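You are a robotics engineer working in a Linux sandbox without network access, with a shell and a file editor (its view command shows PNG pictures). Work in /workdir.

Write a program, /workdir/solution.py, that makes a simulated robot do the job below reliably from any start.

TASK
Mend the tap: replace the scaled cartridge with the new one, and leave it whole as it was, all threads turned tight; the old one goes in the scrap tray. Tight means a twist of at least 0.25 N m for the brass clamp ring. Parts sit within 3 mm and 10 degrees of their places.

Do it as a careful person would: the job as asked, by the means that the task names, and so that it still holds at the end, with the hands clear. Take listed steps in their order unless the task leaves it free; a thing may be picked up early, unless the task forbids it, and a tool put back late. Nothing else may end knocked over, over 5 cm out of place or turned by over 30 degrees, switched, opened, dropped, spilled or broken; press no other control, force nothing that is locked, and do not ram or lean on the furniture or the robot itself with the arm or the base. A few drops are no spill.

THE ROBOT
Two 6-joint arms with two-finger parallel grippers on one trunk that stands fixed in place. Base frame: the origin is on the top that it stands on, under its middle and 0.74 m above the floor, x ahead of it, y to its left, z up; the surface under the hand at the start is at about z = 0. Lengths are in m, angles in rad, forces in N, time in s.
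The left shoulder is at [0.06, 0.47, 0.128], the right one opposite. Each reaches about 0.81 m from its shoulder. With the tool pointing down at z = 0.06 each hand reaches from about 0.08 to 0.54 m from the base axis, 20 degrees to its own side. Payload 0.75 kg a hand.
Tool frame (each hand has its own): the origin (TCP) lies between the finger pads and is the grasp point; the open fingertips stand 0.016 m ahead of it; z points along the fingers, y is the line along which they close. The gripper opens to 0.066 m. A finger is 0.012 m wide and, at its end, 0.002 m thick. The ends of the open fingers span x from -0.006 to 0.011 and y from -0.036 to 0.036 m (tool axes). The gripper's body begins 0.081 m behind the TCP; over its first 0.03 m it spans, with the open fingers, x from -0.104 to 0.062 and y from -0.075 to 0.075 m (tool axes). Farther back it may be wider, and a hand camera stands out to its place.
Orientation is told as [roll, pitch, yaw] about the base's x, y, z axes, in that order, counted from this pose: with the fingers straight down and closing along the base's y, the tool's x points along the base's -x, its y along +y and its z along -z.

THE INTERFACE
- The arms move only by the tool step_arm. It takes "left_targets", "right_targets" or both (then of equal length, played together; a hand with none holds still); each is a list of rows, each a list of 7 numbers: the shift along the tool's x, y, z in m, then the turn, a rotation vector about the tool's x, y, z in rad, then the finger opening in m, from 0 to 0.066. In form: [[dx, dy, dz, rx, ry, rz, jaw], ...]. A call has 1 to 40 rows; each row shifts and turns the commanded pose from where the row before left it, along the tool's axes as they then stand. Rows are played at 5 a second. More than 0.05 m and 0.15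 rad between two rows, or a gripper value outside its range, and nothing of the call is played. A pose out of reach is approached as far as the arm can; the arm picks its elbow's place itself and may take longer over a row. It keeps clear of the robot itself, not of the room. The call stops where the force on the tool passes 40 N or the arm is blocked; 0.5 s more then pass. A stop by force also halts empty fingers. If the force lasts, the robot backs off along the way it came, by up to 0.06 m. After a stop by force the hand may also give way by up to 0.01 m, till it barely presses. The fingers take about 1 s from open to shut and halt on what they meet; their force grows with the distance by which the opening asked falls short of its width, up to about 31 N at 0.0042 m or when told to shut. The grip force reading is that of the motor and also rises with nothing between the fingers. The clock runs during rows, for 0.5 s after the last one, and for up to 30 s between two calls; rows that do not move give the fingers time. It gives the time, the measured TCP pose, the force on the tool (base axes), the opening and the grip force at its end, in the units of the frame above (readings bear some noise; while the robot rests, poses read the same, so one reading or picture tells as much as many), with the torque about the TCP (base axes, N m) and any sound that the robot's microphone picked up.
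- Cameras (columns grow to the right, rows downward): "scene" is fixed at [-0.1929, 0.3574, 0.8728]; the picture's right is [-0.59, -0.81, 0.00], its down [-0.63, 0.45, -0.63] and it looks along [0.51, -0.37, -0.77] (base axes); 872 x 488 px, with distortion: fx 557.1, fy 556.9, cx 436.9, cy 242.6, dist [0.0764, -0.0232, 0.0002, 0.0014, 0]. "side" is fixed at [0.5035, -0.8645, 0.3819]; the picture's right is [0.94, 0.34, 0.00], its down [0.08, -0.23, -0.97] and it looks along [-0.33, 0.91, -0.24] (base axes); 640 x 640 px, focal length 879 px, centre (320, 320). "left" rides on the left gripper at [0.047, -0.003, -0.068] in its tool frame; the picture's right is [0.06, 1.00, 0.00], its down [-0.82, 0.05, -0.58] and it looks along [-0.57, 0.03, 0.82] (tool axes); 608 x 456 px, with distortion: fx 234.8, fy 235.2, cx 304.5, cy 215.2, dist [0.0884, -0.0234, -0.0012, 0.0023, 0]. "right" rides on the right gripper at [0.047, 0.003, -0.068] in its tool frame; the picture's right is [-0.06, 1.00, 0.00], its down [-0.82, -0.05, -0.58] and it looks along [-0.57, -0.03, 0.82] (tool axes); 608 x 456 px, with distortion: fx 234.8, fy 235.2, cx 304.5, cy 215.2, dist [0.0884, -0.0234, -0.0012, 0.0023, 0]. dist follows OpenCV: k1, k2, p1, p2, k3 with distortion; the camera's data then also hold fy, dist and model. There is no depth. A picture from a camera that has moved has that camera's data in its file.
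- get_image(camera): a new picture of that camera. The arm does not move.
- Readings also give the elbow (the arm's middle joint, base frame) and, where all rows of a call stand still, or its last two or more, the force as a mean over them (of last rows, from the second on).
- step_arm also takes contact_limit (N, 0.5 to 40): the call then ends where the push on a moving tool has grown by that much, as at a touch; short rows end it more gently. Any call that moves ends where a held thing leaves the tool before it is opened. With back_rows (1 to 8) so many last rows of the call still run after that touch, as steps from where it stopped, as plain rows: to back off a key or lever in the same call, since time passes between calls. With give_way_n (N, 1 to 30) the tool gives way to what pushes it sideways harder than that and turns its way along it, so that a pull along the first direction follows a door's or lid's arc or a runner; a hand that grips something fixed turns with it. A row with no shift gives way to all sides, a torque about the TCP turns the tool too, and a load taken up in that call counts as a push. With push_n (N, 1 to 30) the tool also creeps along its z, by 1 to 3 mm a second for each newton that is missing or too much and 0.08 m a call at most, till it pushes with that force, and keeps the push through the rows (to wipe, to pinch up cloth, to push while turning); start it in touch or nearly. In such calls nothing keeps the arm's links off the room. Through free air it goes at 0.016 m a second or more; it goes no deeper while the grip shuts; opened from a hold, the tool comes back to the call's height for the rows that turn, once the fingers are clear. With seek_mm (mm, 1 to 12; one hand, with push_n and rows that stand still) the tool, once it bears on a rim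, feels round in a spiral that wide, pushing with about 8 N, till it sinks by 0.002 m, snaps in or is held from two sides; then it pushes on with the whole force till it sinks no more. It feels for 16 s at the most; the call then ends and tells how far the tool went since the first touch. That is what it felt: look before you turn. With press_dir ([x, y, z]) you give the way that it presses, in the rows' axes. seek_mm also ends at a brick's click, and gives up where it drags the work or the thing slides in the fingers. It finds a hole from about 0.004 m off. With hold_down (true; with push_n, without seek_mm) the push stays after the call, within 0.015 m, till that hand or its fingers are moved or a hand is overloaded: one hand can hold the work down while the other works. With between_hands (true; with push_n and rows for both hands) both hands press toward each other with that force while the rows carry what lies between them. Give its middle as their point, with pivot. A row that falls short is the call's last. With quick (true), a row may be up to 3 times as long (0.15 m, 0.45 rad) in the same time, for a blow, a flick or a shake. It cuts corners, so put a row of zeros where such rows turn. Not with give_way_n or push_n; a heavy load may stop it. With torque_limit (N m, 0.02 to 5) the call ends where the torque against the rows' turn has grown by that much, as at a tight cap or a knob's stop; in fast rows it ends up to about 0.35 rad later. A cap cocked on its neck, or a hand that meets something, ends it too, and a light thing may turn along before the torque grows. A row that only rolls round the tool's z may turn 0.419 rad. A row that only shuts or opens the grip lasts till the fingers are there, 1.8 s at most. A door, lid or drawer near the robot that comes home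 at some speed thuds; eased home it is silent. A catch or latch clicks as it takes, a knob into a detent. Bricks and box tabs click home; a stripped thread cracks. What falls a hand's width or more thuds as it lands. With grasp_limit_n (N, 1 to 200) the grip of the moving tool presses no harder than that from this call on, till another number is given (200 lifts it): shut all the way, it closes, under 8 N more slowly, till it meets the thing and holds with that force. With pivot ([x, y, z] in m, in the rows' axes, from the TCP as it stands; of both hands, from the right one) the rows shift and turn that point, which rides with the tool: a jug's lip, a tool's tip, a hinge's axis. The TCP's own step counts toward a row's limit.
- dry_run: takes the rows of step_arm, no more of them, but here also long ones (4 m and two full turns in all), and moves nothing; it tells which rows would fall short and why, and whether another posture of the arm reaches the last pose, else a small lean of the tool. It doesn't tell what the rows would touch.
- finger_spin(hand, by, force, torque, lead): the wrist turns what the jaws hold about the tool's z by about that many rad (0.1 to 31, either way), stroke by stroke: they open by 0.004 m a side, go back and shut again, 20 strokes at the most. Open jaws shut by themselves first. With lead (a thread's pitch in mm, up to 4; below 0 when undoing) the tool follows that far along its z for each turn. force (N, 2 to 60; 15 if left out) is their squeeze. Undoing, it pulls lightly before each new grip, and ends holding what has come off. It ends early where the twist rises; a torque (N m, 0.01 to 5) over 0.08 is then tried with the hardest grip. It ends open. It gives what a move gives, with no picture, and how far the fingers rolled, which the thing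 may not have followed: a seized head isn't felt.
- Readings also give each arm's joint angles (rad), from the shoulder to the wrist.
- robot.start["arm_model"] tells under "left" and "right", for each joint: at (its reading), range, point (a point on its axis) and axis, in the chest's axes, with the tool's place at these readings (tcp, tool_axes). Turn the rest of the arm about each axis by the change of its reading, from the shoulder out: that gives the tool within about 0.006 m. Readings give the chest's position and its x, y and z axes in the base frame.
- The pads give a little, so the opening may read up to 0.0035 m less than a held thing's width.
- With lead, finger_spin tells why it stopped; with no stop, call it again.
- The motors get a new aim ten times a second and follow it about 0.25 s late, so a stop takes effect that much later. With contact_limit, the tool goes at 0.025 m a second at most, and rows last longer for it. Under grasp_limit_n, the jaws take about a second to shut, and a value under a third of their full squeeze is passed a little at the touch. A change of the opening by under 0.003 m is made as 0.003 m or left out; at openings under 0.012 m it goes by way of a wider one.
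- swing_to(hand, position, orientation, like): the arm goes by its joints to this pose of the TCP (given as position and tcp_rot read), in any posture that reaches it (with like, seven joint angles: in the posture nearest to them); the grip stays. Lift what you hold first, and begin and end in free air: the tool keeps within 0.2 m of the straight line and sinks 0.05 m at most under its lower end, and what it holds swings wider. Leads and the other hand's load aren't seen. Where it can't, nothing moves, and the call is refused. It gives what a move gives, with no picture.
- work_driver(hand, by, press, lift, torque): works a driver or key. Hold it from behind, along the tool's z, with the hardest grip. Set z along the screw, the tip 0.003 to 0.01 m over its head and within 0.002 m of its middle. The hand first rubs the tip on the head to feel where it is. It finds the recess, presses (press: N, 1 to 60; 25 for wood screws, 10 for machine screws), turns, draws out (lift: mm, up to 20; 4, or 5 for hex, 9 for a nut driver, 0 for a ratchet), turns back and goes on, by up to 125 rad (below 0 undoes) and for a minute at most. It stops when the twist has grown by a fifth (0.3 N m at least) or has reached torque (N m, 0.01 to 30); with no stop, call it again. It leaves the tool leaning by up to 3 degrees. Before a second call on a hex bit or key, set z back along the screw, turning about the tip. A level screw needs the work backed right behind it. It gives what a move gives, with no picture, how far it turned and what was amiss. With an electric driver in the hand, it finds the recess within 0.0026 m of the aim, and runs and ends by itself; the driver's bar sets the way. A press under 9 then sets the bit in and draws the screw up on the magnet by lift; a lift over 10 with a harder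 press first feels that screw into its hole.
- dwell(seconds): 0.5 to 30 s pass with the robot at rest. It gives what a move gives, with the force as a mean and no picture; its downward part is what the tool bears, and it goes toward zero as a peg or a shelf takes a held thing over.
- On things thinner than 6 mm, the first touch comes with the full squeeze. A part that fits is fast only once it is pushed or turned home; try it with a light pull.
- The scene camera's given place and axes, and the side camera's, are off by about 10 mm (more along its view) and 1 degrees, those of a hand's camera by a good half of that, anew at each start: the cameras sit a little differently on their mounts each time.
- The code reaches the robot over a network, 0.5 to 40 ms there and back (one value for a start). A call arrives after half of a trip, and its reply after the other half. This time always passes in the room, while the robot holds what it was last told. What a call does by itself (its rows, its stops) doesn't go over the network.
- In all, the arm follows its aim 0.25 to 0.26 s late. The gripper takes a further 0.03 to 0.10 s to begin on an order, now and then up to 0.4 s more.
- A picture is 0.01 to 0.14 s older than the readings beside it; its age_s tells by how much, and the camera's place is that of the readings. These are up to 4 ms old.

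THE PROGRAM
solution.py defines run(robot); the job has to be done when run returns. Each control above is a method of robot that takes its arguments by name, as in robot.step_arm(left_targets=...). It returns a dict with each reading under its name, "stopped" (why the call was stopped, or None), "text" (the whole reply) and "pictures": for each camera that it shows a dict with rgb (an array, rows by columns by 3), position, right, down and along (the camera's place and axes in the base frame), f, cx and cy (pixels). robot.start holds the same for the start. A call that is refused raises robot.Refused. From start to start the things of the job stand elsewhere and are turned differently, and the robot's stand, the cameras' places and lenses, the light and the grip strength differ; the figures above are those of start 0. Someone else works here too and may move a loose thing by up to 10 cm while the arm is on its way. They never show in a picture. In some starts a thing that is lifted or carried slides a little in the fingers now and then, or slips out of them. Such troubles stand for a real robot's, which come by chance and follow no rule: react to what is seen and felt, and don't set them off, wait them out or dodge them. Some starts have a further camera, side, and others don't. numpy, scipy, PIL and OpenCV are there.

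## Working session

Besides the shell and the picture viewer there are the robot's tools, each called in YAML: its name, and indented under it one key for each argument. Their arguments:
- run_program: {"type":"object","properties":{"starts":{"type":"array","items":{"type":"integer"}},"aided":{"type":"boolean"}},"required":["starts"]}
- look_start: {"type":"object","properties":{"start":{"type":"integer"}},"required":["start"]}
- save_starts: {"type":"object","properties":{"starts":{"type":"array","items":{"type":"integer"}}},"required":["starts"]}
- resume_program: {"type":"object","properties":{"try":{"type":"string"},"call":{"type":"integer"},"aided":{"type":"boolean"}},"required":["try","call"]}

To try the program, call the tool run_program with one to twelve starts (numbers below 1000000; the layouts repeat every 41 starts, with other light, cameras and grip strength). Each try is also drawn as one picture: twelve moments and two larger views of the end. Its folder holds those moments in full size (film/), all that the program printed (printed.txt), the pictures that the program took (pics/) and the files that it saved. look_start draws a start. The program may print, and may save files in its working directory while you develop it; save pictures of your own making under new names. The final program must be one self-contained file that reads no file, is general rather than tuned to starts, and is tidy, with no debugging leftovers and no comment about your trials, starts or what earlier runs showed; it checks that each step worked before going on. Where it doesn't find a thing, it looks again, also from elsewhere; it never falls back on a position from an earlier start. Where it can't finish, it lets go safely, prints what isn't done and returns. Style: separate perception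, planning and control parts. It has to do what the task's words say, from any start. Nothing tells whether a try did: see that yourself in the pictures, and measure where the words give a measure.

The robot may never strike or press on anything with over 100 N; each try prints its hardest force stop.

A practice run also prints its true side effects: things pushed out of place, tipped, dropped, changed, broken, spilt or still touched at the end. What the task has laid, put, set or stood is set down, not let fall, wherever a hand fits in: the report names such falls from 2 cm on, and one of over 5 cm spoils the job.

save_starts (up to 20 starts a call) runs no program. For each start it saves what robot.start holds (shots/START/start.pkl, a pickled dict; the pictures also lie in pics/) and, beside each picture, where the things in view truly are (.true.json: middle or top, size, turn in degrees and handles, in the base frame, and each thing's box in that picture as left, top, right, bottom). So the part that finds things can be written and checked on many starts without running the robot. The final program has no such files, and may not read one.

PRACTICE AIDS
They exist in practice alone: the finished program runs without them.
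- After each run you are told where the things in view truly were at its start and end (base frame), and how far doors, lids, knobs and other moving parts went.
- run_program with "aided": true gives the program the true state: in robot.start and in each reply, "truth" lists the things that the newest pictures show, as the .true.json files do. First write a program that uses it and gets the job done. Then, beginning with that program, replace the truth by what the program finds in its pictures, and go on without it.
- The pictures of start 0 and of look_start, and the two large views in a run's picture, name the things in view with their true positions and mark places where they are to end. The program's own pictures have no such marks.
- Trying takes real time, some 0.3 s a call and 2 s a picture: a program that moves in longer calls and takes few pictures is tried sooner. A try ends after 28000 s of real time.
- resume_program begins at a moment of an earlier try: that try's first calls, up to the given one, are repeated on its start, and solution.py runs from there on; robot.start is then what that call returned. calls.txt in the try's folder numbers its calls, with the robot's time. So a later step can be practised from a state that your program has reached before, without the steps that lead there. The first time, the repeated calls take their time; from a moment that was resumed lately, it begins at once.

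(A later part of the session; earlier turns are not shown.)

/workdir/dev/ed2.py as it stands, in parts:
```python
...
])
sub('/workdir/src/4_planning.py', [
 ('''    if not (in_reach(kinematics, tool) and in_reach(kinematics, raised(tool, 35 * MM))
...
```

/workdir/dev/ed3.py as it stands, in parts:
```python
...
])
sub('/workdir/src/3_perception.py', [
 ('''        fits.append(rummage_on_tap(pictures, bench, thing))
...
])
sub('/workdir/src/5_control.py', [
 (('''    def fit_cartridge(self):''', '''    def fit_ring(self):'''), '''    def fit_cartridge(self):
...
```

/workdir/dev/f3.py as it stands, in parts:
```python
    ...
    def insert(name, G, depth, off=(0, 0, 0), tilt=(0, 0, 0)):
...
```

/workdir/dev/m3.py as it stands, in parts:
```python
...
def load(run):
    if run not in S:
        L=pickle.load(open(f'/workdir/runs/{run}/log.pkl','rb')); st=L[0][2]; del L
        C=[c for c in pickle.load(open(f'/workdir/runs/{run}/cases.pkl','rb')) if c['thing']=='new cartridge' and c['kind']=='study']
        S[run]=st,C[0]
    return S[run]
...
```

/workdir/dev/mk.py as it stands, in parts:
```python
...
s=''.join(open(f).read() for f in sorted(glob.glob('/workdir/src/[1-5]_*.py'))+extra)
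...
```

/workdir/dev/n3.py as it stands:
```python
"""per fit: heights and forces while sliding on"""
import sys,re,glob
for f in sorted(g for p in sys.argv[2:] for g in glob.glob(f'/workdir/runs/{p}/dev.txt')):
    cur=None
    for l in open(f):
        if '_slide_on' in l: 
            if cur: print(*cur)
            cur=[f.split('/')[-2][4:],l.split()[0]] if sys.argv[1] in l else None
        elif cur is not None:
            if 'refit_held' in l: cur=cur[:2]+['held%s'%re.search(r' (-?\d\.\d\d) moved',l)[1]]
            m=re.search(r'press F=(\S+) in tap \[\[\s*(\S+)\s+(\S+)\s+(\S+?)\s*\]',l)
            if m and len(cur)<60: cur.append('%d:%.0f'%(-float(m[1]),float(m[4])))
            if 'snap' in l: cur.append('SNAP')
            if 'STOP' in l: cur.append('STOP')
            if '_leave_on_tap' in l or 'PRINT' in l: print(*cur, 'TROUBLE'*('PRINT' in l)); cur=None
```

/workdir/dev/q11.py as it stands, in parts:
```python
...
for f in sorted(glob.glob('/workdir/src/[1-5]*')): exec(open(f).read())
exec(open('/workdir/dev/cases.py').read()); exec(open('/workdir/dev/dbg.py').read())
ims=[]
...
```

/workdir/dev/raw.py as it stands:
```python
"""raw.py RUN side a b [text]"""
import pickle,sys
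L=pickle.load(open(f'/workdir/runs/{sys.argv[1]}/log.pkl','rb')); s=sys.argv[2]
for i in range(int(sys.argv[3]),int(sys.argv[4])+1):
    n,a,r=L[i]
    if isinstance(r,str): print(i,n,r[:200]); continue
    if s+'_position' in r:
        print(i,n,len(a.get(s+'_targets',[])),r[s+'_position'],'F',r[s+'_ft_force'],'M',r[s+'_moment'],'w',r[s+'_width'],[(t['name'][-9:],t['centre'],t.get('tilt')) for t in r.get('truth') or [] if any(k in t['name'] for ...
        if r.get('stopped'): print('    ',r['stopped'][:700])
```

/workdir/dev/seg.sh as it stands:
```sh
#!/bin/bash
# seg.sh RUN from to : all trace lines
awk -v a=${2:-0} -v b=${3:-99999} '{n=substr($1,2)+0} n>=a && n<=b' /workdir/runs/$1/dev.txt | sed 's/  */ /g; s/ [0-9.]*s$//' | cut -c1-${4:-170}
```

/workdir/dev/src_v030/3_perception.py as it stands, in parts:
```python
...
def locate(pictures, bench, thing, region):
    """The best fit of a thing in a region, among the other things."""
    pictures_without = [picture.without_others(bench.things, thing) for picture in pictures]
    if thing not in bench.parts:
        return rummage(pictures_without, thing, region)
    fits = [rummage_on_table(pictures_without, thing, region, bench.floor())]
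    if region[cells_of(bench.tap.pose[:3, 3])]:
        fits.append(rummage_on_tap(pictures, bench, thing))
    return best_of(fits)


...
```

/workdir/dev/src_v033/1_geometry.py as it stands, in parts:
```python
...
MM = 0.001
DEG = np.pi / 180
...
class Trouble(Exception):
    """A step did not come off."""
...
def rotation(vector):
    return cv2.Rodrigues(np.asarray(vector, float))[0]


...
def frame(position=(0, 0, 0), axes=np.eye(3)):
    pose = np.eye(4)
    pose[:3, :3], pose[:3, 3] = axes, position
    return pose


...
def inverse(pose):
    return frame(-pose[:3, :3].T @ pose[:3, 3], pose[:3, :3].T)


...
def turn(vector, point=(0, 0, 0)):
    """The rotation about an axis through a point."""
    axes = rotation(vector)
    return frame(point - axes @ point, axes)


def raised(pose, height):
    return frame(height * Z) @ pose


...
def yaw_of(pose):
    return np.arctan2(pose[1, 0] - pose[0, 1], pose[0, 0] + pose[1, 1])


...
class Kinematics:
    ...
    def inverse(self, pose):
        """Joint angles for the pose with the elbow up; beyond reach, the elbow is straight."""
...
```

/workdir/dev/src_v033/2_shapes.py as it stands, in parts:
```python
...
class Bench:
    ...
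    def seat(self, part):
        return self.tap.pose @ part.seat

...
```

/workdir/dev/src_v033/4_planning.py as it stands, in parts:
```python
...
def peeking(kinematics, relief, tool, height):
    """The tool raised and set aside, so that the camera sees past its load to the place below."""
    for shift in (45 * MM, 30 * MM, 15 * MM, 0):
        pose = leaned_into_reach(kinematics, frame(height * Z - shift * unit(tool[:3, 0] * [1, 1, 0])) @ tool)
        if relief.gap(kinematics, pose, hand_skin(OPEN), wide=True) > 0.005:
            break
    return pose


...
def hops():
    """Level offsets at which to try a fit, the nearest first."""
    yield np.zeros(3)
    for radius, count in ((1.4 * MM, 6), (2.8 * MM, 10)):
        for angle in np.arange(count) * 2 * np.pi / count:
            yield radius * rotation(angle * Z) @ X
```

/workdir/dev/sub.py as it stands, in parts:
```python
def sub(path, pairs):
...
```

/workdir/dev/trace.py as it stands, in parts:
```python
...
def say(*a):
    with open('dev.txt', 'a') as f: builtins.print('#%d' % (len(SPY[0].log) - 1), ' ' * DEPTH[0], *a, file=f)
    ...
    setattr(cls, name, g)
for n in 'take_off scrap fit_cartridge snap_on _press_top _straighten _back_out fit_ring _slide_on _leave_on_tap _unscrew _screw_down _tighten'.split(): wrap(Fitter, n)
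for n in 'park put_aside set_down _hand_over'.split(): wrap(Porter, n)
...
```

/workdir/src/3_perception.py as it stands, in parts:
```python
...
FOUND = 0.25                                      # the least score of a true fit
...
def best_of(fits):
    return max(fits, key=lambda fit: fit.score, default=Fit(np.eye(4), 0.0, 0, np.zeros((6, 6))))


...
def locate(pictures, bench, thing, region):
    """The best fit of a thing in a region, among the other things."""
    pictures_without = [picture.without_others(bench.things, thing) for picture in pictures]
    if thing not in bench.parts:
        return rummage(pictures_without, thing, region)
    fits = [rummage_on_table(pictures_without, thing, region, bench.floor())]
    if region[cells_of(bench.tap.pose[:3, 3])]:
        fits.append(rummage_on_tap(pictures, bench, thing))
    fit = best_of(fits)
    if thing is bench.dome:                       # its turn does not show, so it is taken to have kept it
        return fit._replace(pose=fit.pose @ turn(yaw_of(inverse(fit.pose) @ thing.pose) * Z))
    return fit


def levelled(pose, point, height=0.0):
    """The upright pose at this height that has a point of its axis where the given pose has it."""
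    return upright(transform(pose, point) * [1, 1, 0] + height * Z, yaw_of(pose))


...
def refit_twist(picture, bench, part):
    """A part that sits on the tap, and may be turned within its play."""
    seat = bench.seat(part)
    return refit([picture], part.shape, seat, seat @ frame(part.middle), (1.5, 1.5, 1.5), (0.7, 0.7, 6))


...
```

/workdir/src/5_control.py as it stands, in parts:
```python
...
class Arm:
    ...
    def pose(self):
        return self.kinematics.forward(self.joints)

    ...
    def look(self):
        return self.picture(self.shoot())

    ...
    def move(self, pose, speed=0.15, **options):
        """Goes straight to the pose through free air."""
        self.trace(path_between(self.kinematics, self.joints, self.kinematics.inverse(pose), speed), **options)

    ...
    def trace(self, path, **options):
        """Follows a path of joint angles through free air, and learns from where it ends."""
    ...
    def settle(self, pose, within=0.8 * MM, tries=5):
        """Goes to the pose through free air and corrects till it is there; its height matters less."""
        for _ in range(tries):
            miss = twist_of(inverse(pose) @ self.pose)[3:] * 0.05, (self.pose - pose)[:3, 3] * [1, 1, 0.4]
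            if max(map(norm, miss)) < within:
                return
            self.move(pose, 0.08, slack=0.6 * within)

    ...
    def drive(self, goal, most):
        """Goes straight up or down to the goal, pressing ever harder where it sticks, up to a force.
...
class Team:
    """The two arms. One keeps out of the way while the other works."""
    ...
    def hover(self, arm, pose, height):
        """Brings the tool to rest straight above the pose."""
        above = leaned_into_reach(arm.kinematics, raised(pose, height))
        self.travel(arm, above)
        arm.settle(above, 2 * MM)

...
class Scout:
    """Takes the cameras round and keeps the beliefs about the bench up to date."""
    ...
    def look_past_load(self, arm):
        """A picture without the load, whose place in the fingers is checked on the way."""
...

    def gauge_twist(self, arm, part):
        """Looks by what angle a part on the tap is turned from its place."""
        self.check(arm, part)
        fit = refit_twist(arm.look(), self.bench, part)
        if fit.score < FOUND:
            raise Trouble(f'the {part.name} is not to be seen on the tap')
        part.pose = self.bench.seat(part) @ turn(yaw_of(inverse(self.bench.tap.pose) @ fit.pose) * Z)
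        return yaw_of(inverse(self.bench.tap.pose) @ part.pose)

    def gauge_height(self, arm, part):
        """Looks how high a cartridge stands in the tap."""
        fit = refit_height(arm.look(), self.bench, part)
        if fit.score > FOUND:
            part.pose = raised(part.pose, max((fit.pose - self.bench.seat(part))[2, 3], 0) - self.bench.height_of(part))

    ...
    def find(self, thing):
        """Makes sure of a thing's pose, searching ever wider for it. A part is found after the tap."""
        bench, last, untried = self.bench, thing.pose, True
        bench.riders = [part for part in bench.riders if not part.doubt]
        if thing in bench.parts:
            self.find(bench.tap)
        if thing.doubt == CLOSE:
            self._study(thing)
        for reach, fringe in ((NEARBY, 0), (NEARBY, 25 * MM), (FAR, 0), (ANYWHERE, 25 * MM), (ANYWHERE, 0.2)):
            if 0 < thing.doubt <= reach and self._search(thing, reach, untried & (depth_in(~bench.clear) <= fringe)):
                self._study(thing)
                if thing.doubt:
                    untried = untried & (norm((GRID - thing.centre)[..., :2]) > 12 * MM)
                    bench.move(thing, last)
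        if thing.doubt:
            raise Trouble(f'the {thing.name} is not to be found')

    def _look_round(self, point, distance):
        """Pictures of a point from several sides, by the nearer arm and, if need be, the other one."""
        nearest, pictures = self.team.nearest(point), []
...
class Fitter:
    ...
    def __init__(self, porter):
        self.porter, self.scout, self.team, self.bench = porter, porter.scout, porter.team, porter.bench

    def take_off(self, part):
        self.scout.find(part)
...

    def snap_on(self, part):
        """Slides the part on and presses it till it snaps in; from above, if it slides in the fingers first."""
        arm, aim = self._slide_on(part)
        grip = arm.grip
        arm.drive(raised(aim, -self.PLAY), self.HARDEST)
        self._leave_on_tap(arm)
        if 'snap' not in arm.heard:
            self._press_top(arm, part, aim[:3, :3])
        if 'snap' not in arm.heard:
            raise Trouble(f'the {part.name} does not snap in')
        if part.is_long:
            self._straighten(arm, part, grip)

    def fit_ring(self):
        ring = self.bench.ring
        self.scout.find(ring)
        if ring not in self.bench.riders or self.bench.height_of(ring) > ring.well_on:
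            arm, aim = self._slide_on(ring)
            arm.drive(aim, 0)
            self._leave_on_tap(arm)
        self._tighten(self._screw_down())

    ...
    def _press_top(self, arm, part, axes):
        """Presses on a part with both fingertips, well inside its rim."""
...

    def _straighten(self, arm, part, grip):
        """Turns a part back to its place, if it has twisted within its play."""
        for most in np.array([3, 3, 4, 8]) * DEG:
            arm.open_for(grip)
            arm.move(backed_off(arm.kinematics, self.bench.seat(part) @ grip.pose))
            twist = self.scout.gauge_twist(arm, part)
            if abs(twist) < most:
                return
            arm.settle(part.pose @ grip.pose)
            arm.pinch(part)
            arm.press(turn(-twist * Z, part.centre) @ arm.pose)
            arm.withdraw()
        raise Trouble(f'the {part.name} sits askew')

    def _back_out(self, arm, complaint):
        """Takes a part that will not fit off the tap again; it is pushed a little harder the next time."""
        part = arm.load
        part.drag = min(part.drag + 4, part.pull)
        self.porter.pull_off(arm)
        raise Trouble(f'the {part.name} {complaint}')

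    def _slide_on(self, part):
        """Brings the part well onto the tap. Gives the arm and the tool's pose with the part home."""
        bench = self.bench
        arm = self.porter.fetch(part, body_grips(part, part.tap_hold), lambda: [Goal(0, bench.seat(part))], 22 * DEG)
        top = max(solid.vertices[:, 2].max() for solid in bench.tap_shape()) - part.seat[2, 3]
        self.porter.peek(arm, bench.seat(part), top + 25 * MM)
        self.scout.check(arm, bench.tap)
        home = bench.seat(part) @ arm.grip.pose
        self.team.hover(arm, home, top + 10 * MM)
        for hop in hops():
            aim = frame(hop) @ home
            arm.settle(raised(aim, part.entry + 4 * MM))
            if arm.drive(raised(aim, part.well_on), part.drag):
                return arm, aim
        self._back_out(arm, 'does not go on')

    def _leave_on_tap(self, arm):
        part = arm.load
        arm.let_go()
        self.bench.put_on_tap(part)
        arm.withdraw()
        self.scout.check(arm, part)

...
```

```bash
cd /workdir && dev/seg.sh 034_start207 490 540 200; python dev/raw.py 034_start207 left 494 530 | cut -c1-200
```

```text
#490 press F=-8 z 179.0 w 0.0174 Fz 18.9
#491 HEARD snap
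#491 press F=-12 z 177.9 w 0.0167 Fz 21.5
#492 _straighten left lever . t=877
#494 refit_in_place tap 0.47 moved [ 0. -0.1 -0.1] yaw -0.2 tilt 0.6 lean 0.1 yaw -74.7 | true@494 [0.192, 0.035, 0.055] d=[ 1 -5 0] yaw -75.0 tilt 0
#495 refit_twist lever 0.44 moved [-0.7 -0.3 -0.9] yaw -7.5 tilt 0.2 lean 0.3 yaw -81.8 | true@495 [0.172, 0.034, 0.15] d=[ 0 -5 -1] yaw -81.0 tilt 0
#497 pinch lever 0.0394 force 32.8
#498 press F=0 z 154.4 w 0.0387 Fz -6.5
#503 refit_in_place tap 0.54 moved [-0.2 0.3 -0. ] yaw 0.1 tilt 0.1 lean 0.1 yaw -74.6 | true@503 [0.192, 0.035, 0.055] d=[ 1 -5 0] yaw -75.0 tilt 0
#504 refit_twist lever 0.44 moved [-0.3 -0.4 -0.6] yaw -0.1 tilt 0.3 lean 0.2 yaw -81.8 | true@504 [0.172, 0.035, 0.15] d=[ 0 -5 0] yaw -81.0 tilt 0
#509 pinch lever 0.0394 force 33.0
#510 press F=0 z 157.2 w 0.0394 Fz -0.6
#515 refit_in_place tap 0.54 moved [ 0.3 0.4 -0.2] yaw -0.0 tilt 0.1 lean 0.2 yaw -74.6 | true@515 [0.192, 0.035, 0.055] d=[ 1 -4 0] yaw -75.0 tilt 0
#516 refit_twist lever 0.46 moved [-0.4 -0.4 -1.4] yaw 0.2 tilt 1.2 lean 1.3 yaw -81.6 | true@516 [0.172, 0.035, 0.15] d=[ 1 -5 -2] yaw -81.0 tilt 0
#521 pinch lever 0.0394 force 33.1
#522 press F=0 z 157.0 w 0.0391 Fz 0.6
#527 refit_in_place tap 0.53 moved [ 0. -0.3 0.1] yaw 0.0 tilt 0.1 lean 0.2 yaw -74.6 | true@527 [0.192, 0.035, 0.055] d=[ 1 -5 0] yaw -75.0 tilt 0
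#528 refit_twist lever 0.47 moved [-0.3 -0.5 -1. ] yaw -0.1 tilt 0.2 lean 0.4 yaw -81.7 | true@528 [0.172, 0.034, 0.15] d=[ 0 -5 -1] yaw -81.0 tilt 0
#532 PRINT The tap is mended.
496 step_arm 4 [0.2153, 0.0391, 0.1568] F [-0.4, -2.7, 5.6] M [0.4, 0.02, 0.01] w 0.0605 []
497 step_arm 2 [0.2151, 0.0398, 0.1543] F [-1.6, 1.6, 6.2] M [0.12, -0.07, 0.2] w 0.0394 []
498 step_arm 3 [0.2167, 0.0407, 0.1541] F [-5.6, 24.0, -6.5] M [-0.45, -0.14, -0.43] w 0.0387 []
499 step_arm 2 [0.2168, 0.0408, 0.154] F [-0.9, 2.5, 3.8] M [-0.11, -0.06, -0.04] w 0.0387 []
500 step_arm 2 [0.2167, 0.0408, 0.1539] F [0.7, 1.7, 2.0] M [0.03, -0.03, -0.01] w 0.0598 []
501 step_arm 4 [0.2173, 0.0398, 0.1968] F [-5.0, 15.6, -7.4] M [-0.4, -0.06, -0.06] w 0.0598 []
502 step_arm 2 [0.216, 0.0386, 0.197] F [7.1, -22.2, 6.0] M [0.41, 0.05, 0.0] w 0.0598 []
505 step_arm 4 [0.214, 0.0398, 0.156] F [5.9, -19.8, 3.5] M [0.39, 0.12, 0.07] w 0.0598 []
506 step_arm 2 [0.2156, 0.0399, 0.1544] F [5.2, -17.8, 3.1] M [0.42, 0.04, 0.03] w 0.0598 []
507 step_arm 2 [0.2146, 0.0395, 0.1553] F [1.9, -4.6, -5.3] M [0.04, -0.04, -0.08] w 0.0598 []
508 step_arm 2 [0.2148, 0.0395, 0.1561] F [-0.2, 0.7, -7.8] M [-0.41, -0.06, -0.08] w 0.0598 []
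509 step_arm 2 [0.2148, 0.0399, 0.1566] F [1.1, -2.8, -2.5] M [0.0, 0.06, 0.02] w 0.0394 []
510 step_arm 3 [0.2138, 0.0387, 0.157] F [-3.8, 12.6, -0.6] M [0.0, 0.01, -0.53] w 0.0394 []
511 step_arm 2 [0.2138, 0.0387, 0.157] F [1.1, -3.6, 2.0] M [0.16, -0.08, -0.04] w 0.0394 []
512 step_arm 2 [0.2135, 0.0387, 0.1569] F [0.4, -3.4, 1.8] M [0.14, -0.03, 0.05] w 0.0605 []
513 step_arm 4 [0.2131, 0.0369, 0.2006] F [-4.0, 12.2, -7.6] M [-0.32, -0.17, -0.04] w 0.0605 []
514 step_arm 2 [0.2144, 0.0399, 0.2012] F [6.2, -21.3, 5.4] M [0.34, 0.04, 0.0] w 0.0605 []
517 step_arm 4 [0.2155, 0.0411, 0.158] F [0.9, -3.7, 5.5] M [0.39, 0.08, 0.1] w 0.0605 []
518 step_arm 2 [0.2156, 0.0406, 0.1599] F [-5.9, 17.7, -5.2] M [-0.35, -0.19, -0.02] w 0.0605 []
519 step_arm 2 [0.2157, 0.0404, 0.1594] F [-4.0, 13.6, -3.3] M [-0.09, -0.1, 0.02] w 0.0605 []
520 step_arm 2 [0.2158, 0.0401, 0.157] F [-5.1, 15.5, -4.3] M [-0.35, -0.1, -0.01] w 0.0605 []
521 step_arm 2 [0.2158, 0.0403, 0.1571] F [-5.1, 15.1, -0.1] M [-0.48, -0.26, -0.02] w 0.0394 []
522 step_arm 3 [0.2167, 0.0405, 0.1568] F [-4.6, 13.9, 0.6] M [-0.07, -0.18, -0.47] w 0.0391 []
523 step_arm 2 [0.2167, 0.0405, 0.1568] F [-1.5, 4.9, -0.5] M [-0.33, -0.1, -0.05] w 0.0391 []
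524 step_arm 2 [0.2166, 0.0405, 0.1567] F [-1.6, 4.2, 0.3] M [-0.18, -0.15, -0.03] w 0.0601 []
525 step_arm 4 [0.2154, 0.0394, 0.1997] F [-3.8, 14.9, -7.2] M [-0.38, -0.02, -0.04] w 0.0601 []
526 step_arm 2 [0.2148, 0.0398, 0.1973] F [6.1, -21.5, 5.1] M [0.43, 0.04, 0.02] w 0.0601 []
529 step_arm 4 [0.2145, 0.0406, 0.2464] F [-5.7, 20.0, -10.8] M [-0.39, -0.14, 0.0] w 0.0601 []
530 step_arm 5 [0.2123, 0.0411, 0.3203] F [-5.2, 20.6, -15.2] M [-0.33, -0.12, -0.02] w 0.0601 []
```

```bash
cd /workdir && for p in lever dome; do python dev/n3.py "$p" '029_*' '030_*' '031_*' | grep -v "TROUBLE" | awk '{n=NF; s=$1" "$2; for(i=(n>7?n-5:3);i<=n;i++) s=s" "$i; print s}'; echo; done
```

```text
start100 #447 0:6 0:3 0:2 4:2 SNAP 8:-0
start101 #424 0:2 4:2 8:1 12:1 SNAP 16:-0
start102 #428 0:3 0:2 0:2 4:2 SNAP 8:0
start103 #869 0:2 4:1 8:1 12:1 SNAP 16:-0
start104 #492 0:6 0:2 0:2 4:2 SNAP 8:1
start105 #1345 0:5 0:2 0:2 4:1 SNAP 8:0
start106 #482 4:2 8:1 12:1 16:1 SNAP 20:0
start107 #422 0:3 0:2 0:2 4:2 SNAP 8:0
start108 #483 0:2 0:2 4:2 8:2 SNAP 12:1
start109 #496 4:2 8:2 12:2 16:1 SNAP 20:-1
start110 #481 4:1 8:0 12:0 16:-0 SNAP 20:-1
start126 #472 0:3 0:2 0:2 4:2 SNAP 8:0
start128 #442 0:3 0:3 4:2 8:2 SNAP 12:1
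start135 #481 0:3 0:2 4:2 8:2 SNAP 12:1
start138 #403 4:2 8:1 12:1 16:1 SNAP 20:0
start141 #520 0:2 4:2 8:2 12:2 SNAP 16:1
start144 #399 0:2 4:1 8:2 12:1 SNAP 16:0
start146 #470 0:7 0:4 0:3 4:3 SNAP 8:2
start149 #402 0:2 0:2 4:1 8:1 SNAP 12:-0
start152 #463 0:2 4:1 8:1 12:0 SNAP 16:-2
start153 #410 0:5 0:2 0:1 4:1 SNAP 8:-1
start154 #453 0:3 0:2 4:2 8:2 SNAP 12:0
start161 #445 0:2 4:1 8:1 12:1 SNAP 16:-0
start171 #474 0:14 0:12 0:10 0:9 4:7 0:6
start182 #530 0:15 0:14 0:14 4:14 8:4 0:4
start185 #452 0:10 0:9 0:9 4:6 0:3 0:3

start100 #412 0:4 0:2 0:1 4:1 SNAP 8:0
start101 #387 4:0 8:0 12:0 16:0 SNAP 20:-0
start102 #388 0:1 4:1 8:1 12:1 SNAP 16:0
start103 #821 0:1 0:1 4:0 8:0 SNAP 12:-1
start104 #409 8:2 12:1 16:1 20:1 SNAP 24:0
start105 #1312 4:8 4:4 0:1 0:1 SNAP 4:0
start106 #449 0:5 0:1 0:1 4:1 SNAP 8:-0
start107 #388 0:7 0:4 0:1 0:1 SNAP 4:-0
start108 #453 0:6 0:2 0:1 4:1 SNAP 8:0
start109 #392 4:2 8:1 12:1 16:1 SNAP 20:0
start110 #387 8:1 8:0 12:0 16:0 SNAP 20:-1
start126 #433 4:2 8:2 12:1 16:1 SNAP 20:1
start128 #407 0:1 0:1 4:0 8:0 SNAP 12:-0
start135 #444 4:1 8:1 12:1 16:1 SNAP 20:-0
start138 #366 0:1 0:0 4:0 8:0 SNAP 12:-0
start141 #431 0:1 4:1 8:1 12:1 SNAP 16:-1
start144 #363 0:1 0:2 4:2 8:1 SNAP 12:-0
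start146 #434 0:2 4:2 8:1 8:1 SNAP 12:-0
start149 #371 0:3 0:1 0:1 4:1 SNAP 8:-0
start152 #431 0:2 4:1 8:1 12:1 SNAP 16:0
start153 #372 8:0 12:0 16:0 20:0 SNAP 24:-0
start154 #413 4:1 8:1 12:1 16:1 SNAP 20:-0
start161 #409 0:2 0:2 4:1 8:2 SNAP 12:0
start171 #431 0:15 0:14 0:12 0:8 0:5 0:2
start182 #483 0:12 0:11 0:9 0:8 4:4 0:4
start185 #382 8:24 0:25 0:24 4:24 8:14 8:2
```

```bash
cd /workdir && cat > /tmp/e4.py <<'EOF'
import sys; sys.path.insert(0,'/workdir/dev')
from sub import sub
sub('/workdir/src/3_perception.py',[
(('''    fit = best_of(fits)
    if thing is bench.dome:''','''

def levelled('''),'''    return best_of(fits)
''')])
sub('/workdir/src/4_planning.py',[("for shift in (45 * MM, 30 * MM, 15 * MM, 0):","for shift in (39 * MM, 26 * MM, 13 * MM, 0):")])
sub('/workdir/src/5_control.py',[
(('    def gauge_twist(','    def gauge_height('),'''    def gauge_twist(self, arm, part):
        """Looks by what angle a part on the tap is turned from its place."""
        fit = refit_twist(arm.look(), self.bench, part)
        if fit.score > FOUND:
            part.pose = part.pose @ turn(yaw_of(inverse(part.pose) @ fit.pose) * Z)
        return abs(yaw_of(inverse(self.bench.seat(part)) @ part.pose))

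'''),
(('    def snap_on(','    def fit_ring('),'''    def snap_on(self, part):
        """Slides the part on and presses it till it snaps in; from above, if the grip is not enough.

        One that has twisted in the fingers is fitted again, with less force in the grip.
        """
        arm, aim = self._slide_on(part)
        arm.drive(raised(aim, -self.PLAY), self.HARDEST / (1 + self.refits))
        self._leave_on_tap(arm)
        if part.is_long and self.scout.gauge_twist(arm, part) > min(4 + 2 * self.refits, 9) * DEG:
            self.refits += 1
            raise Trouble(f'the {part.name} sits askew')
        if 'snap' not in arm.heard:
            self._press_top(arm, part, aim[:3, :3])
        if 'snap' not in arm.heard:
            raise Trouble(f'the {part.name} does not snap in')

'''),
(('    def _straighten(','    def _back_out('),''),
('''        self.porter, self.scout, self.team, self.bench = porter, porter.scout, porter.team, porter.bench
''','''        self.porter, self.scout, self.team, self.bench = porter, porter.scout, porter.team, porter.bench
        self.refits = 0
'''),
('''            raise Trouble(f'the {thing.name} is not to be found')
''','''            raise Trouble(f'the {thing.name} is not to be found')
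        if thing is bench.dome:                   # its turn does not show, so it is taken to have kept it
            thing.pose = thing.pose @ turn(yaw_of(inverse(thing.pose) @ last) * Z)
'''),
('''        home = bench.seat(part) @ arm.grip.pose
        self.team.hover(arm, home, top + 10 * MM)
        for hop in hops():
            aim = frame(hop) @ home
            arm.settle(raised(aim, part.entry + 4 * MM))
            if arm.drive(raised(aim, part.well_on), part.drag):
                return arm, aim
''','''        self.team.hover(arm, bench.seat(part) @ arm.grip.pose, top + 10 * MM)
        for hop in hops():
            aim = frame(hop) @ bench.seat(part) @ arm.grip.pose
            arm.settle(raised(aim, part.entry + 4 * MM))
            if arm.drive(raised(aim, part.well_on), part.drag):
                return arm, aim
            self.scout.look_past_load(arm)
''')])
sub('/workdir/dev/trace.py',[("_press_top _straighten _back_out","_press_top _back_out")])
EOF
python /tmp/e4.py; python dev/mk.py; grep -n "def locate" -A14 src/3*; grep -n "def _slide_on" -A20 src/5*; dev/rec.sh 033_start204 200 420 | cut -c1-150
```

```text
2244 lines
509:def locate(pictures, bench, thing, region):
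510-    """The best fit of a thing in a region, among the other things."""
511-    pictures_without = [picture.without_others(bench.things, thing) for picture in pictures]
512-    if thing not in bench.parts:
513-        return rummage(pictures_without, thing, region)
514-    fits = [rummage_on_table(pictures_without, thing, region, bench.floor())]
515-    if region[cells_of(bench.tap.pose[:3, 3])]:
516-        fits.append(rummage_on_tap(pictures, bench, thing))
517-    return best_of(fits)
518-
519-
520-def levelled(pose, point, height=0.0):
521-    """The upright pose at this height that has a point of its axis where the given pose has it."""
522-    return upright(transform(pose, point) * [1, 1, 0] + height * Z, yaw_of(pose))
523-
671:    def _slide_on(self, part):
672-        """Brings the part well onto the tap. Gives the arm and the tool's pose with the part home."""
673-        bench = self.bench
674-        arm = self.porter.fetch(part, body_grips(part, part.tap_hold), lambda: [Goal(0, bench.seat(part))], 22 * DEG)
675-        top = max(solid.vertices[:, 2].max() for solid in bench.tap_shape()) - part.seat[2, 3]
676-        self.porter.peek(arm, bench.seat(part), top + 25 * MM)
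677-        self.scout.check(arm, bench.tap)
678-        self.team.hover(arm, bench.seat(part) @ arm.grip.pose, top + 10 * MM)
679-        for hop in hops():
680-            aim = frame(hop) @ bench.seat(part) @ arm.grip.pose
681-            arm.settle(raised(aim, part.entry + 4 * MM))
682-            if arm.drive(raised(aim, part.well_on), part.drag):
683-                return arm, aim
684-            self.scout.look_past_load(arm)
685-        self._back_out(arm, 'does not go on')
686-
687-    def _leave_on_tap(self, arm):
688-        part = arm.load
689-        arm.let_go()
690-        self.bench.put_on_tap(part)
691-        arm.withdraw()
#209 FALL scaled cartridge from [ 0.282 -0.045 0.123] in tap [[-1.6 1.7 20.7] mm, lean [ 0.4 -0.6], yaw 0.2]
#209 PRINT Trouble: the scaled cartridge slipped out of the fingers.
#212 scrap scaled cartridge t=360
#212 _study tap t=360
#226 study tap 0.57 moved [-0.2 -0.2 1. ] yaw 0.6 tilt 0.2 lean 0.7 yaw -82.3
#226 _search scaled cartridge 0.14 . t=382
#241 locate scaled cartridge 0.54 moved [-2.1 -2.3 91.2] yaw 1.9 tilt 1.0 lean 1.0 yaw -80.8
#241 _study scaled cartridge t=409
#255 locate scaled cartridge 0.48 moved [ 0.2 -0.3 -0.2] yaw -1.6 tilt 0.6 lean 1.6 yaw -82.4
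#255 study scaled cartridge 0.50 moved [ 0.1 -0.3 -0.2] yaw -0.4 tilt 1.0 lean 0.0 yaw -81.2
#282 fit_cartridge t=492
#282 _slide_on new cartridge t=492
#282 _study new cartridge t=492
#296 locate new cartridge 0.58 moved [-1. -0.7 0.4] yaw 0.6 tilt 0.8 lean 0.1 yaw 25.8
#296 study new cartridge 0.64 moved [-0.9 -0.6 0.6] yaw 0.9 tilt 0.8 lean 0.0 yaw 26.1
#325 _leave_on_tap left t=564
#330 refit_height new cartridge 0.64 moved [-0. -0.3 -0.7] yaw 0.2 tilt 0.0 lean 0.2 yaw -82.6
#330 fit_ring t=567
#330 _slide_on clamp ring t=567
#336 PRINT Trouble: the clamp ring is not where it was.
#337 fit_ring t=586
#337 _study tap t=586
#350 study tap 0.61 moved [ 0.6 -0.2 -0.3] yaw 0.3 tilt 0.2 lean 0.4 yaw -82.3
#350 _study clamp ring t=605
#371 locate clamp ring 0.44 moved [-68.8 -9.3 0.2] yaw -86.2 tilt 1.3 lean 1.0 yaw 4.1
#371 study clamp ring 0.63 moved [-68.8 -9.4 0.4] yaw -91.0 tilt 0.6 lean 0.0 yaw -0.8
#371 _slide_on clamp ring t=646
#416 _leave_on_tap right t=714
#420 _screw_down t=718
```

```bash
cd /workdir && python - <<'EOF'
import sys; sys.path.insert(0,'/workdir/dev')
from sub import sub
sub('/workdir/src/5_control.py',[
('''        bench, last, untried = self.bench, thing.pose, True
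        bench.riders = [part for part in bench.riders if not part.doubt]
        if thing in bench.parts:
            self.find(bench.tap)
''','''        bench = self.bench
        bench.riders = [part for part in bench.riders if not part.doubt]
        if thing in bench.parts:
            self.find(bench.tap)
        last, untried = thing.pose, True
''')])
EOF
cat > dev/askew.py <<'EOF'

# practice: the first aim at the tap is 2.2 mm off for every part, and the lever is once taken for askew
_hover = Team.hover; DONE = set()
def hover(s, arm, pose, height):
    if arm.load and height != 22 * MM and arm.load.name not in DONE:
        DONE.add(arm.load.name); a = (s.bench.tap.pose[0, 3] * 1e4 + 2 * len(DONE)) % 6.28
        s.bench.move(s.bench.tap, frame(2.2 * MM * rotation(a * Z) @ X) @ s.bench.tap.pose); say('PRACTICE offset', a)
    _hover(s, arm, pose, height)
Team.hover = hover
_gt = Scout.gauge_twist
def gt(s, arm, part):
    r = _gt(s, arm, part); say('twist %.1f' % np.degrees(r))
    if 'twist' not in DONE: DONE.add('twist'); return 6 * DEG
    return r
Scout.gauge_twist = gt
EOF
dev/b.sh dev/askew.py
```

```text
2390 lines
```

run_program:
  starts: [207,208,212,213,214,215]
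  aided: true

```text
start 207: the program ran to its end; ended at 797 s after 514 calls; force stops 0; side effects: none; picture: runs/035_start207/film.png
truly, at the start (base frame, m): spare basin tap middle [0.191, 0.034, 0.055], turned -76.0 degrees; new cartridge middle [0.3, 0.222, 0.042], turned -152.0 degrees; chrome dome middle [0.211, 0.039, 0.117], turned -76.0 degrees; chrome lever middle [0.172, 0.029, 0.15], turned -76.0 degrees; scrap top [0.303, -0.281, 0.004], turned -118.0 degrees; cartridge board middle [0.296, 0.266, 0.004], turned -111.0 degrees; scrap tray middle [0.303, -0.281, 0.018], turned -118.0 degrees; tap leaflet middle [0.553, 0.013, 0.133], turned -83.0 degrees
truly, at the end (base frame, m): spare basin tap middle [0.192, 0.035, 0.055], turned -75.0 degrees; new cartridge middle [0.211, 0.039, 0.118], turned -73.0 degrees; chrome dome middle [0.211, 0.04, 0.117], turned -75.0 degrees; chrome lever middle [0.174, 0.027, 0.15], turned -71.0 degrees; scaled cartridge middle [0.303, -0.284, 0.038], turned -90.0 degrees; scrap top [0.303, -0.281, 0.004], turned -118.0 degrees; scrap tray middle [0.303, -0.281, 0.018], turned -118.0 degrees; cartridge board middle [0.296, 0.266, 0.004], turned -111.0 degrees; iron heat dial middle [0.145, 0.784, 0.218], turned to 0.0 degrees (shut 0.0, open 270.0); blue shorts middle [0.539, -0.399, 0.033], its own corners (two of the hem, then the upper outer ends) [[0.493, -0.389, 0.001], [0.502, -0.519, 0.001], [0.607, -0.517, 0.006], [0.632, -0.369, 0.002]], the middle of its top edge [0.559, -0.475, 0.001], 18% lying open; iron middle [0.14, 0.77, 0.215], turned 70.0 degrees
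truly, parts that move: iron heat dial turns from 0 (shut) to 270 (open) degrees: 0 at the start, 0 to 0 on the way, 0 at the end
#454 Trouble: the lever sits askew.
#514 The tap is mended.

start 208: the program ran to its end; ended at 1176 s after 800 calls; force stops 0; side effects: none; picture: runs/035_start208/film.png
truly, at the start (base frame, m): spare basin tap middle [0.22, 0.049, 0.055], turned -114.0 degrees; new cartridge middle [0.151, 0.339, 0.017], turned 96.0 degrees; chrome dome middle [0.238, 0.041, 0.117], turned -114.0 degrees; chrome lever middle [0.202, 0.057, 0.15], turned -114.0 degrees; scrap top [0.314, -0.257, 0.004], turned -96.0 degrees; cartridge board middle [0.264, 0.38, 0.004], turned -75.0 degrees; tap leaflet middle [0.532, 0.119, 0.133], turned -90.0 degrees; scrap tray middle [0.314, -0.257, 0.018], turned -96.0 degrees; blue shorts middle [0.539, -0.299, 0.033], its own corners (two of the hem, then the upper outer ends) [[0.493, -0.289, 0.001], [0.502, -0.419, 0.001], [0.607, -0.417, 0.006], [0.632, -0.269, 0.002]], the middle of its top edge [0.559, -0.375, 0.001], 18% lying open
truly, at the end (base frame, m): spare basin tap middle [0.221, 0.052, 0.055], turned -113.0 degrees; new cartridge middle [0.239, 0.043, 0.118], turned -116.0 degrees; chrome dome middle [0.239, 0.044, 0.117], turned -114.0 degrees; chrome lever middle [0.203, 0.06, 0.15], turned -113.0 degrees; scaled cartridge middle [0.312, -0.258, 0.038], turned -148.0 degrees; scrap top [0.314, -0.257, 0.004], turned -96.0 degrees; cartridge board middle [0.264, 0.38, 0.004], turned -75.0 degrees; scrap tray middle [0.314, -0.257, 0.018], turned -96.0 degrees; blue shorts middle [0.539, -0.299, 0.033], its own corners (two of the hem, then the upper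 outer ends) [[0.493, -0.289, 0.001], [0.502, -0.419, 0.001], [0.607, -0.417, 0.006], [0.632, -0.269, 0.002]], the middle of its top edge [0.559, -0.375, 0.001], 18% lying open
#532 Trouble: the clamp ring does not go on.
#751 Trouble: the lever sits askew.
#800 The tap is mended.

start 212: the program ran to its end; ended at 814 s after 532 calls; force stops 1, the hardest at 40 N; side effects: none; picture: runs/035_start212/film.png
truly, at the start (base frame, m): spare basin tap middle [0.2, 0.03, 0.055], turned -154.0 degrees; new cartridge middle [0.186, 0.257, 0.034], turned 25.0 degrees; chrome dome middle [0.209, 0.012, 0.117], turned -154.0 degrees; chrome lever middle [0.191, 0.048, 0.15], turned -154.0 degrees; scrap top [0.255, -0.211, 0.004], turned -63.0 degrees; tap leaflet middle [0.54, 0.099, 0.133], turned -93.0 degrees; scrap tray middle [0.255, -0.211, 0.018], turned -63.0 degrees; cartridge board middle [0.257, 0.389, 0.004], turned -65.0 degrees; blue shorts middle [0.539, -0.299, 0.033], its own corners (two of the hem, then the upper outer ends) [[0.493, -0.289, 0.001], [0.502, -0.419, 0.001], [0.607, -0.417, 0.006], [0.632, -0.269, 0.002]], the middle of its top edge [0.559, -0.375, 0.001], 18% lying open
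truly, at the end (base frame, m): spare basin tap middle [0.2, 0.03, 0.055], turned -154.0 degrees; new cartridge middle [0.208, 0.012, 0.118], turned -155.0 degrees; chrome dome middle [0.209, 0.012, 0.117], turned -154.0 degrees; chrome lever middle [0.192, 0.048, 0.15], turned -154.0 degrees; scaled cartridge middle [0.252, -0.209, 0.038], turned -178.0 degrees; scrap top [0.255, -0.211, 0.004], turned -63.0 degrees; cartridge board middle [0.257, 0.389, 0.004], turned -65.0 degrees; scrap tray middle [0.255, -0.211, 0.018], turned -63.0 degrees; blue shorts middle [0.539, -0.299, 0.033], its own corners (two of the hem, then the upper outer ends) [[0.493, -0.289, 0.001], [0.502, -0.419, 0.001], [0.607, -0.417, 0.006], [0.632, -0.269, 0.002]], the middle of its top edge [0.559, -0.375, 0.001], 18% lying open
#462 Trouble: the lever sits askew.
#532 The tap is mended.

start 213: the program ran to its end; ended at 1047 s after 737 calls; force stops 0; side effects: none; picture: runs/035_start213/film.png
truly, at the start (base frame, m): spare basin tap middle [0.306, -0.019, 0.055], turned -38.0 degrees; new cartridge middle [0.349, 0.225, 0.042], turned -112.0 degrees; chrome dome middle [0.318, -0.004, 0.117], turned -38.0 degrees; chrome lever middle [0.294, -0.035, 0.15], turned -38.0 degrees; scrap top [0.3, -0.346, 0.004], turned -58.0 degrees; cartridge board middle [0.337, 0.284, 0.004], turned -108.0 degrees; scrap tray middle [0.3, -0.346, 0.018], turned -58.0 degrees; tap leaflet middle [0.559, -0.036, 0.133], turned -86.0 degrees
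truly, at the end (base frame, m): spare basin tap middle [0.306, -0.019, 0.055], turned -38.0 degrees; new cartridge middle [0.319, -0.004, 0.118], turned -37.0 degrees; chrome dome middle [0.318, -0.004, 0.117], turned -39.0 degrees; chrome lever middle [0.294, -0.035, 0.15], turned -38.0 degrees; scaled cartridge middle [0.298, -0.346, 0.038], turned -125.0 degrees; scrap top [0.3, -0.346, 0.004], turned -58.0 degrees; scrap tray middle [0.3, -0.346, 0.018], turned -58.0 degrees; cartridge board middle [0.337, 0.284, 0.004], turned -108.0 degrees; iron heat dial middle [0.145, 0.784, 0.218], turned to 0.0 degrees (shut 0.0, open 270.0); blue shorts middle [0.539, -0.399, 0.033], its own corners (two of the hem, then the upper outer ends) [[0.493, -0.389, 0.001], [0.502, -0.519, 0.001], [0.607, -0.517, 0.006], [0.632, -0.369, 0.002]], the middle of its top edge [0.559, -0.475, 0.001], 18% lying open; iron middle [0.14, 0.77, 0.215], turned 70.0 degrees
truly, parts that move: iron heat dial turns from 0 (shut) to 270 (open) degrees: 0 at the start, 0 to 0 on the way, 0 at the end
#398 Trouble: the new cartridge does not go on.
#676 Trouble: the lever sits askew.
#737 The tap is mended.

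start 214: the program ran to its end; ended at 884 s after 530 calls; force stops 0; side effects: none; picture: runs/035_start214/film.png
truly, at the start (base frame, m): spare basin tap middle [0.237, 0.085, 0.055], turned -62.0 degrees; new cartridge middle [0.376, 0.266, 0.034], turned -84.0 degrees; chrome dome middle [0.254, 0.095, 0.117], turned -62.0 degrees; chrome lever middle [0.219, 0.076, 0.15], turned -62.0 degrees; scrap top [0.262, -0.243, 0.004], turned -81.0 degrees; cartridge board middle [0.281, 0.382, 0.004], turned -84.0 degrees; scrap tray middle [0.262, -0.243, 0.018], turned -81.0 degrees; tap leaflet middle [0.559, 0.105, 0.133], turned -83.0 degrees; blue shorts middle [0.539, -0.299, 0.033], its own corners (two of the hem, then the upper outer ends) [[0.493, -0.289, 0.001], [0.502, -0.419, 0.001], [0.607, -0.417, 0.006], [0.632, -0.269, 0.002]], the middle of its top edge [0.559, -0.375, 0.001], 18% lying open
truly, at the end (base frame, m): spare basin tap middle [0.238, 0.087, 0.055], turned -61.0 degrees; new cartridge middle [0.257, 0.095, 0.118], turned -63.0 degrees; chrome dome middle [0.256, 0.097, 0.117], turned -64.0 degrees; chrome lever middle [0.221, 0.077, 0.15], turned -60.0 degrees; scaled cartridge middle [0.26, -0.243, 0.038], turned -89.0 degrees; scrap top [0.262, -0.243, 0.004], turned -81.0 degrees; cartridge board middle [0.281, 0.382, 0.004], turned -84.0 degrees; scrap tray middle [0.262, -0.243, 0.018], turned -81.0 degrees; blue shorts middle [0.539, -0.299, 0.033], its own corners (two of the hem, then the upper outer ends) [[0.493, -0.289, 0.001], [0.502, -0.419, 0.001], [0.607, -0.417, 0.006], [0.632, -0.269, 0.002]], the middle of its top edge [0.559, -0.375, 0.001], 18% lying open
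#356 Trouble: the dome is not where it was.
#482 Trouble: the lever sits askew.
#530 The tap is mended.

start 215: the program ran to its end; ended at 1094 s after 648 calls; force stops 0; side effects: none; picture: runs/035_start215/film.png
truly, at the start (base frame, m): spare basin tap middle [0.189, 0.057, 0.055], turned -61.0 degrees; new cartridge middle [0.378, 0.311, 0.034], turned 14.0 degrees; chrome dome middle [0.207, 0.067, 0.117], turned -61.0 degrees; chrome lever middle [0.172, 0.048, 0.15], turned -61.0 degrees; scrap top [0.32, -0.229, 0.004], turned -74.0 degrees; scrap tray middle [0.32, -0.229, 0.018], turned -74.0 degrees; cartridge board middle [0.259, 0.378, 0.004], turned -73.0 degrees; tap leaflet middle [0.578, 0.042, 0.133], turned -91.0 degrees; blue shorts middle [0.539, -0.299, 0.033], its own corners (two of the hem, then the upper outer ends) [[0.493, -0.289, 0.001], [0.502, -0.419, 0.001], [0.607, -0.417, 0.006], [0.632, -0.269, 0.002]], the middle of its top edge [0.559, -0.375, 0.001], 18% lying open
truly, at the end (base frame, m): spare basin tap middle [0.189, 0.058, 0.055], turned -61.0 degrees; new cartridge middle [0.207, 0.067, 0.118], turned -58.0 degrees; chrome dome middle [0.207, 0.067, 0.117], turned -62.0 degrees; chrome lever middle [0.173, 0.047, 0.15], turned -58.0 degrees; scaled cartridge middle [0.319, -0.231, 0.038], turned -91.0 degrees; scrap top [0.32, -0.229, 0.004], turned -74.0 degrees; cartridge board middle [0.259, 0.378, 0.004], turned -73.0 degrees; scrap tray middle [0.32, -0.229, 0.018], turned -74.0 degrees; blue shorts middle [0.539, -0.299, 0.033], its own corners (two of the hem, then the upper outer ends) [[0.493, -0.289, 0.001], [0.502, -0.419, 0.001], [0.607, -0.417, 0.006], [0.632, -0.269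, 0.002]], the middle of its top edge [0.559, -0.375, 0.001], 18% lying open
#308 Trouble: the clamp ring slipped out of the fingers.
#477 Trouble: the lever slipped out of the fingers.
#578 Trouble: the lever sits askew.
#648 The tap is mended.
```

```bash
cd /workdir && ls src dev runs | head -150 && wc -l src/* && grep -n STOP runs/035_start212/dev.txt
```

```text
dev:
a1.py
a10.py
a2.py
a3.py
a4.py
a5.py
a6.py
a7.py
a8.py
a9.py
askew.py
b.sh
b1.py
b2.py
brief.py
brk.py
c1.py
c10.py
c11.py
c2.py
c3.py
c4.py
c5.py
c6.py
c7.py
c8.py
c9.py
calib.pkl
calls.py
cam.py
cases.py
d1.py
d2.py
d3.py
dbg.py
devlib.py
e1.py
e2.py
e3.py
e4.py
e5.py
e6.py
e7.py
e8.py
e9.py
ed1.py
ed2.py
ed3.py
f1.py
f2.py
f3.py
f4.py
f5.py
finger.pkl
flip.py
g1.py
g2.py
g3.py
g4.py
h1.py
i1.py
i2.py
inj.py
j1.py
j2.py
joints.pkl
k1.py
k10.py
k2.py
k3.py
k4.py
k5.py
k6.py
k7.py
k8.py
k9.py
kin.py
lay.py
m1.py
m2.py
m3.py
mk.py
moves.py
n1.py
n2.py
n3.py
new_tail.py
off.py
p0.py
plot.py
q1.py
q10.py
q11.py
q2.npy
q2.py
q3.py
q4.py
q5.py
q6.py
q6d.py
q7.py
q8.py
q9.py
raw.py
rec.sh
seg.sh
sheet.py
src_v019
src_v025
src_v026
src_v026b
src_v028
src_v029
src_v030
src_v032
src_v033
sub.py
tile.py
top.py
trace.py
view.py
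xlib.py

runs:
004_start0
005_start0
006_start0
007_start0
008_start0
009_start0
010_start0
011_start1
011_start14
011_start37
011_start8
012_start1
012_start8
013_start0
014_start0
014_start1
014_start37
014_start5
015_start0
015_start14
015_start36
015_start9
016_start16
016_start25
016_start40
   214 src/1_geometry.py
   313 src/2_shapes.py
   606 src/3_perception.py
   309 src/4_planning.py
   762 src/5_control.py
    40 src/6_task.py
  2244 total
164:#351     STOP step_arm stopped in row 23 (left hand): the torque grew by the amount asked; the commanded pose is  []
283:#527     STOP step_arm stopped in row 2 (right hand): the force on the tool passed its limit at 40 N (the reading []
```

```bash
cd /workdir && cat dev/mk.py dev/b.sh && cat runs/035_start212/printed.txt | head -60
```

```text
#!/usr/bin/env python
"""mk.py [extra files]: solution.py = src/1..5 + given files (default src/6_task.py)"""
import sys,glob
extra=sys.argv[1:] or ['/workdir/src/6_task.py']
s=''.join(open(f).read() for f in sorted(glob.glob('/workdir/src/[1-5]_*.py'))+extra)
compile(s,'solution.py','exec'); open('/workdir/solution.py','w').write(s); print(len(s.split('\n')),'lines')
#!/bin/bash
# build the traced program; extra files are appended
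cd /workdir && python dev/mk.py src/6_task.py dev/dbg.py dev/trace.py "$@"
#462 Trouble: the lever sits askew.
#532 The tap is mended.
```

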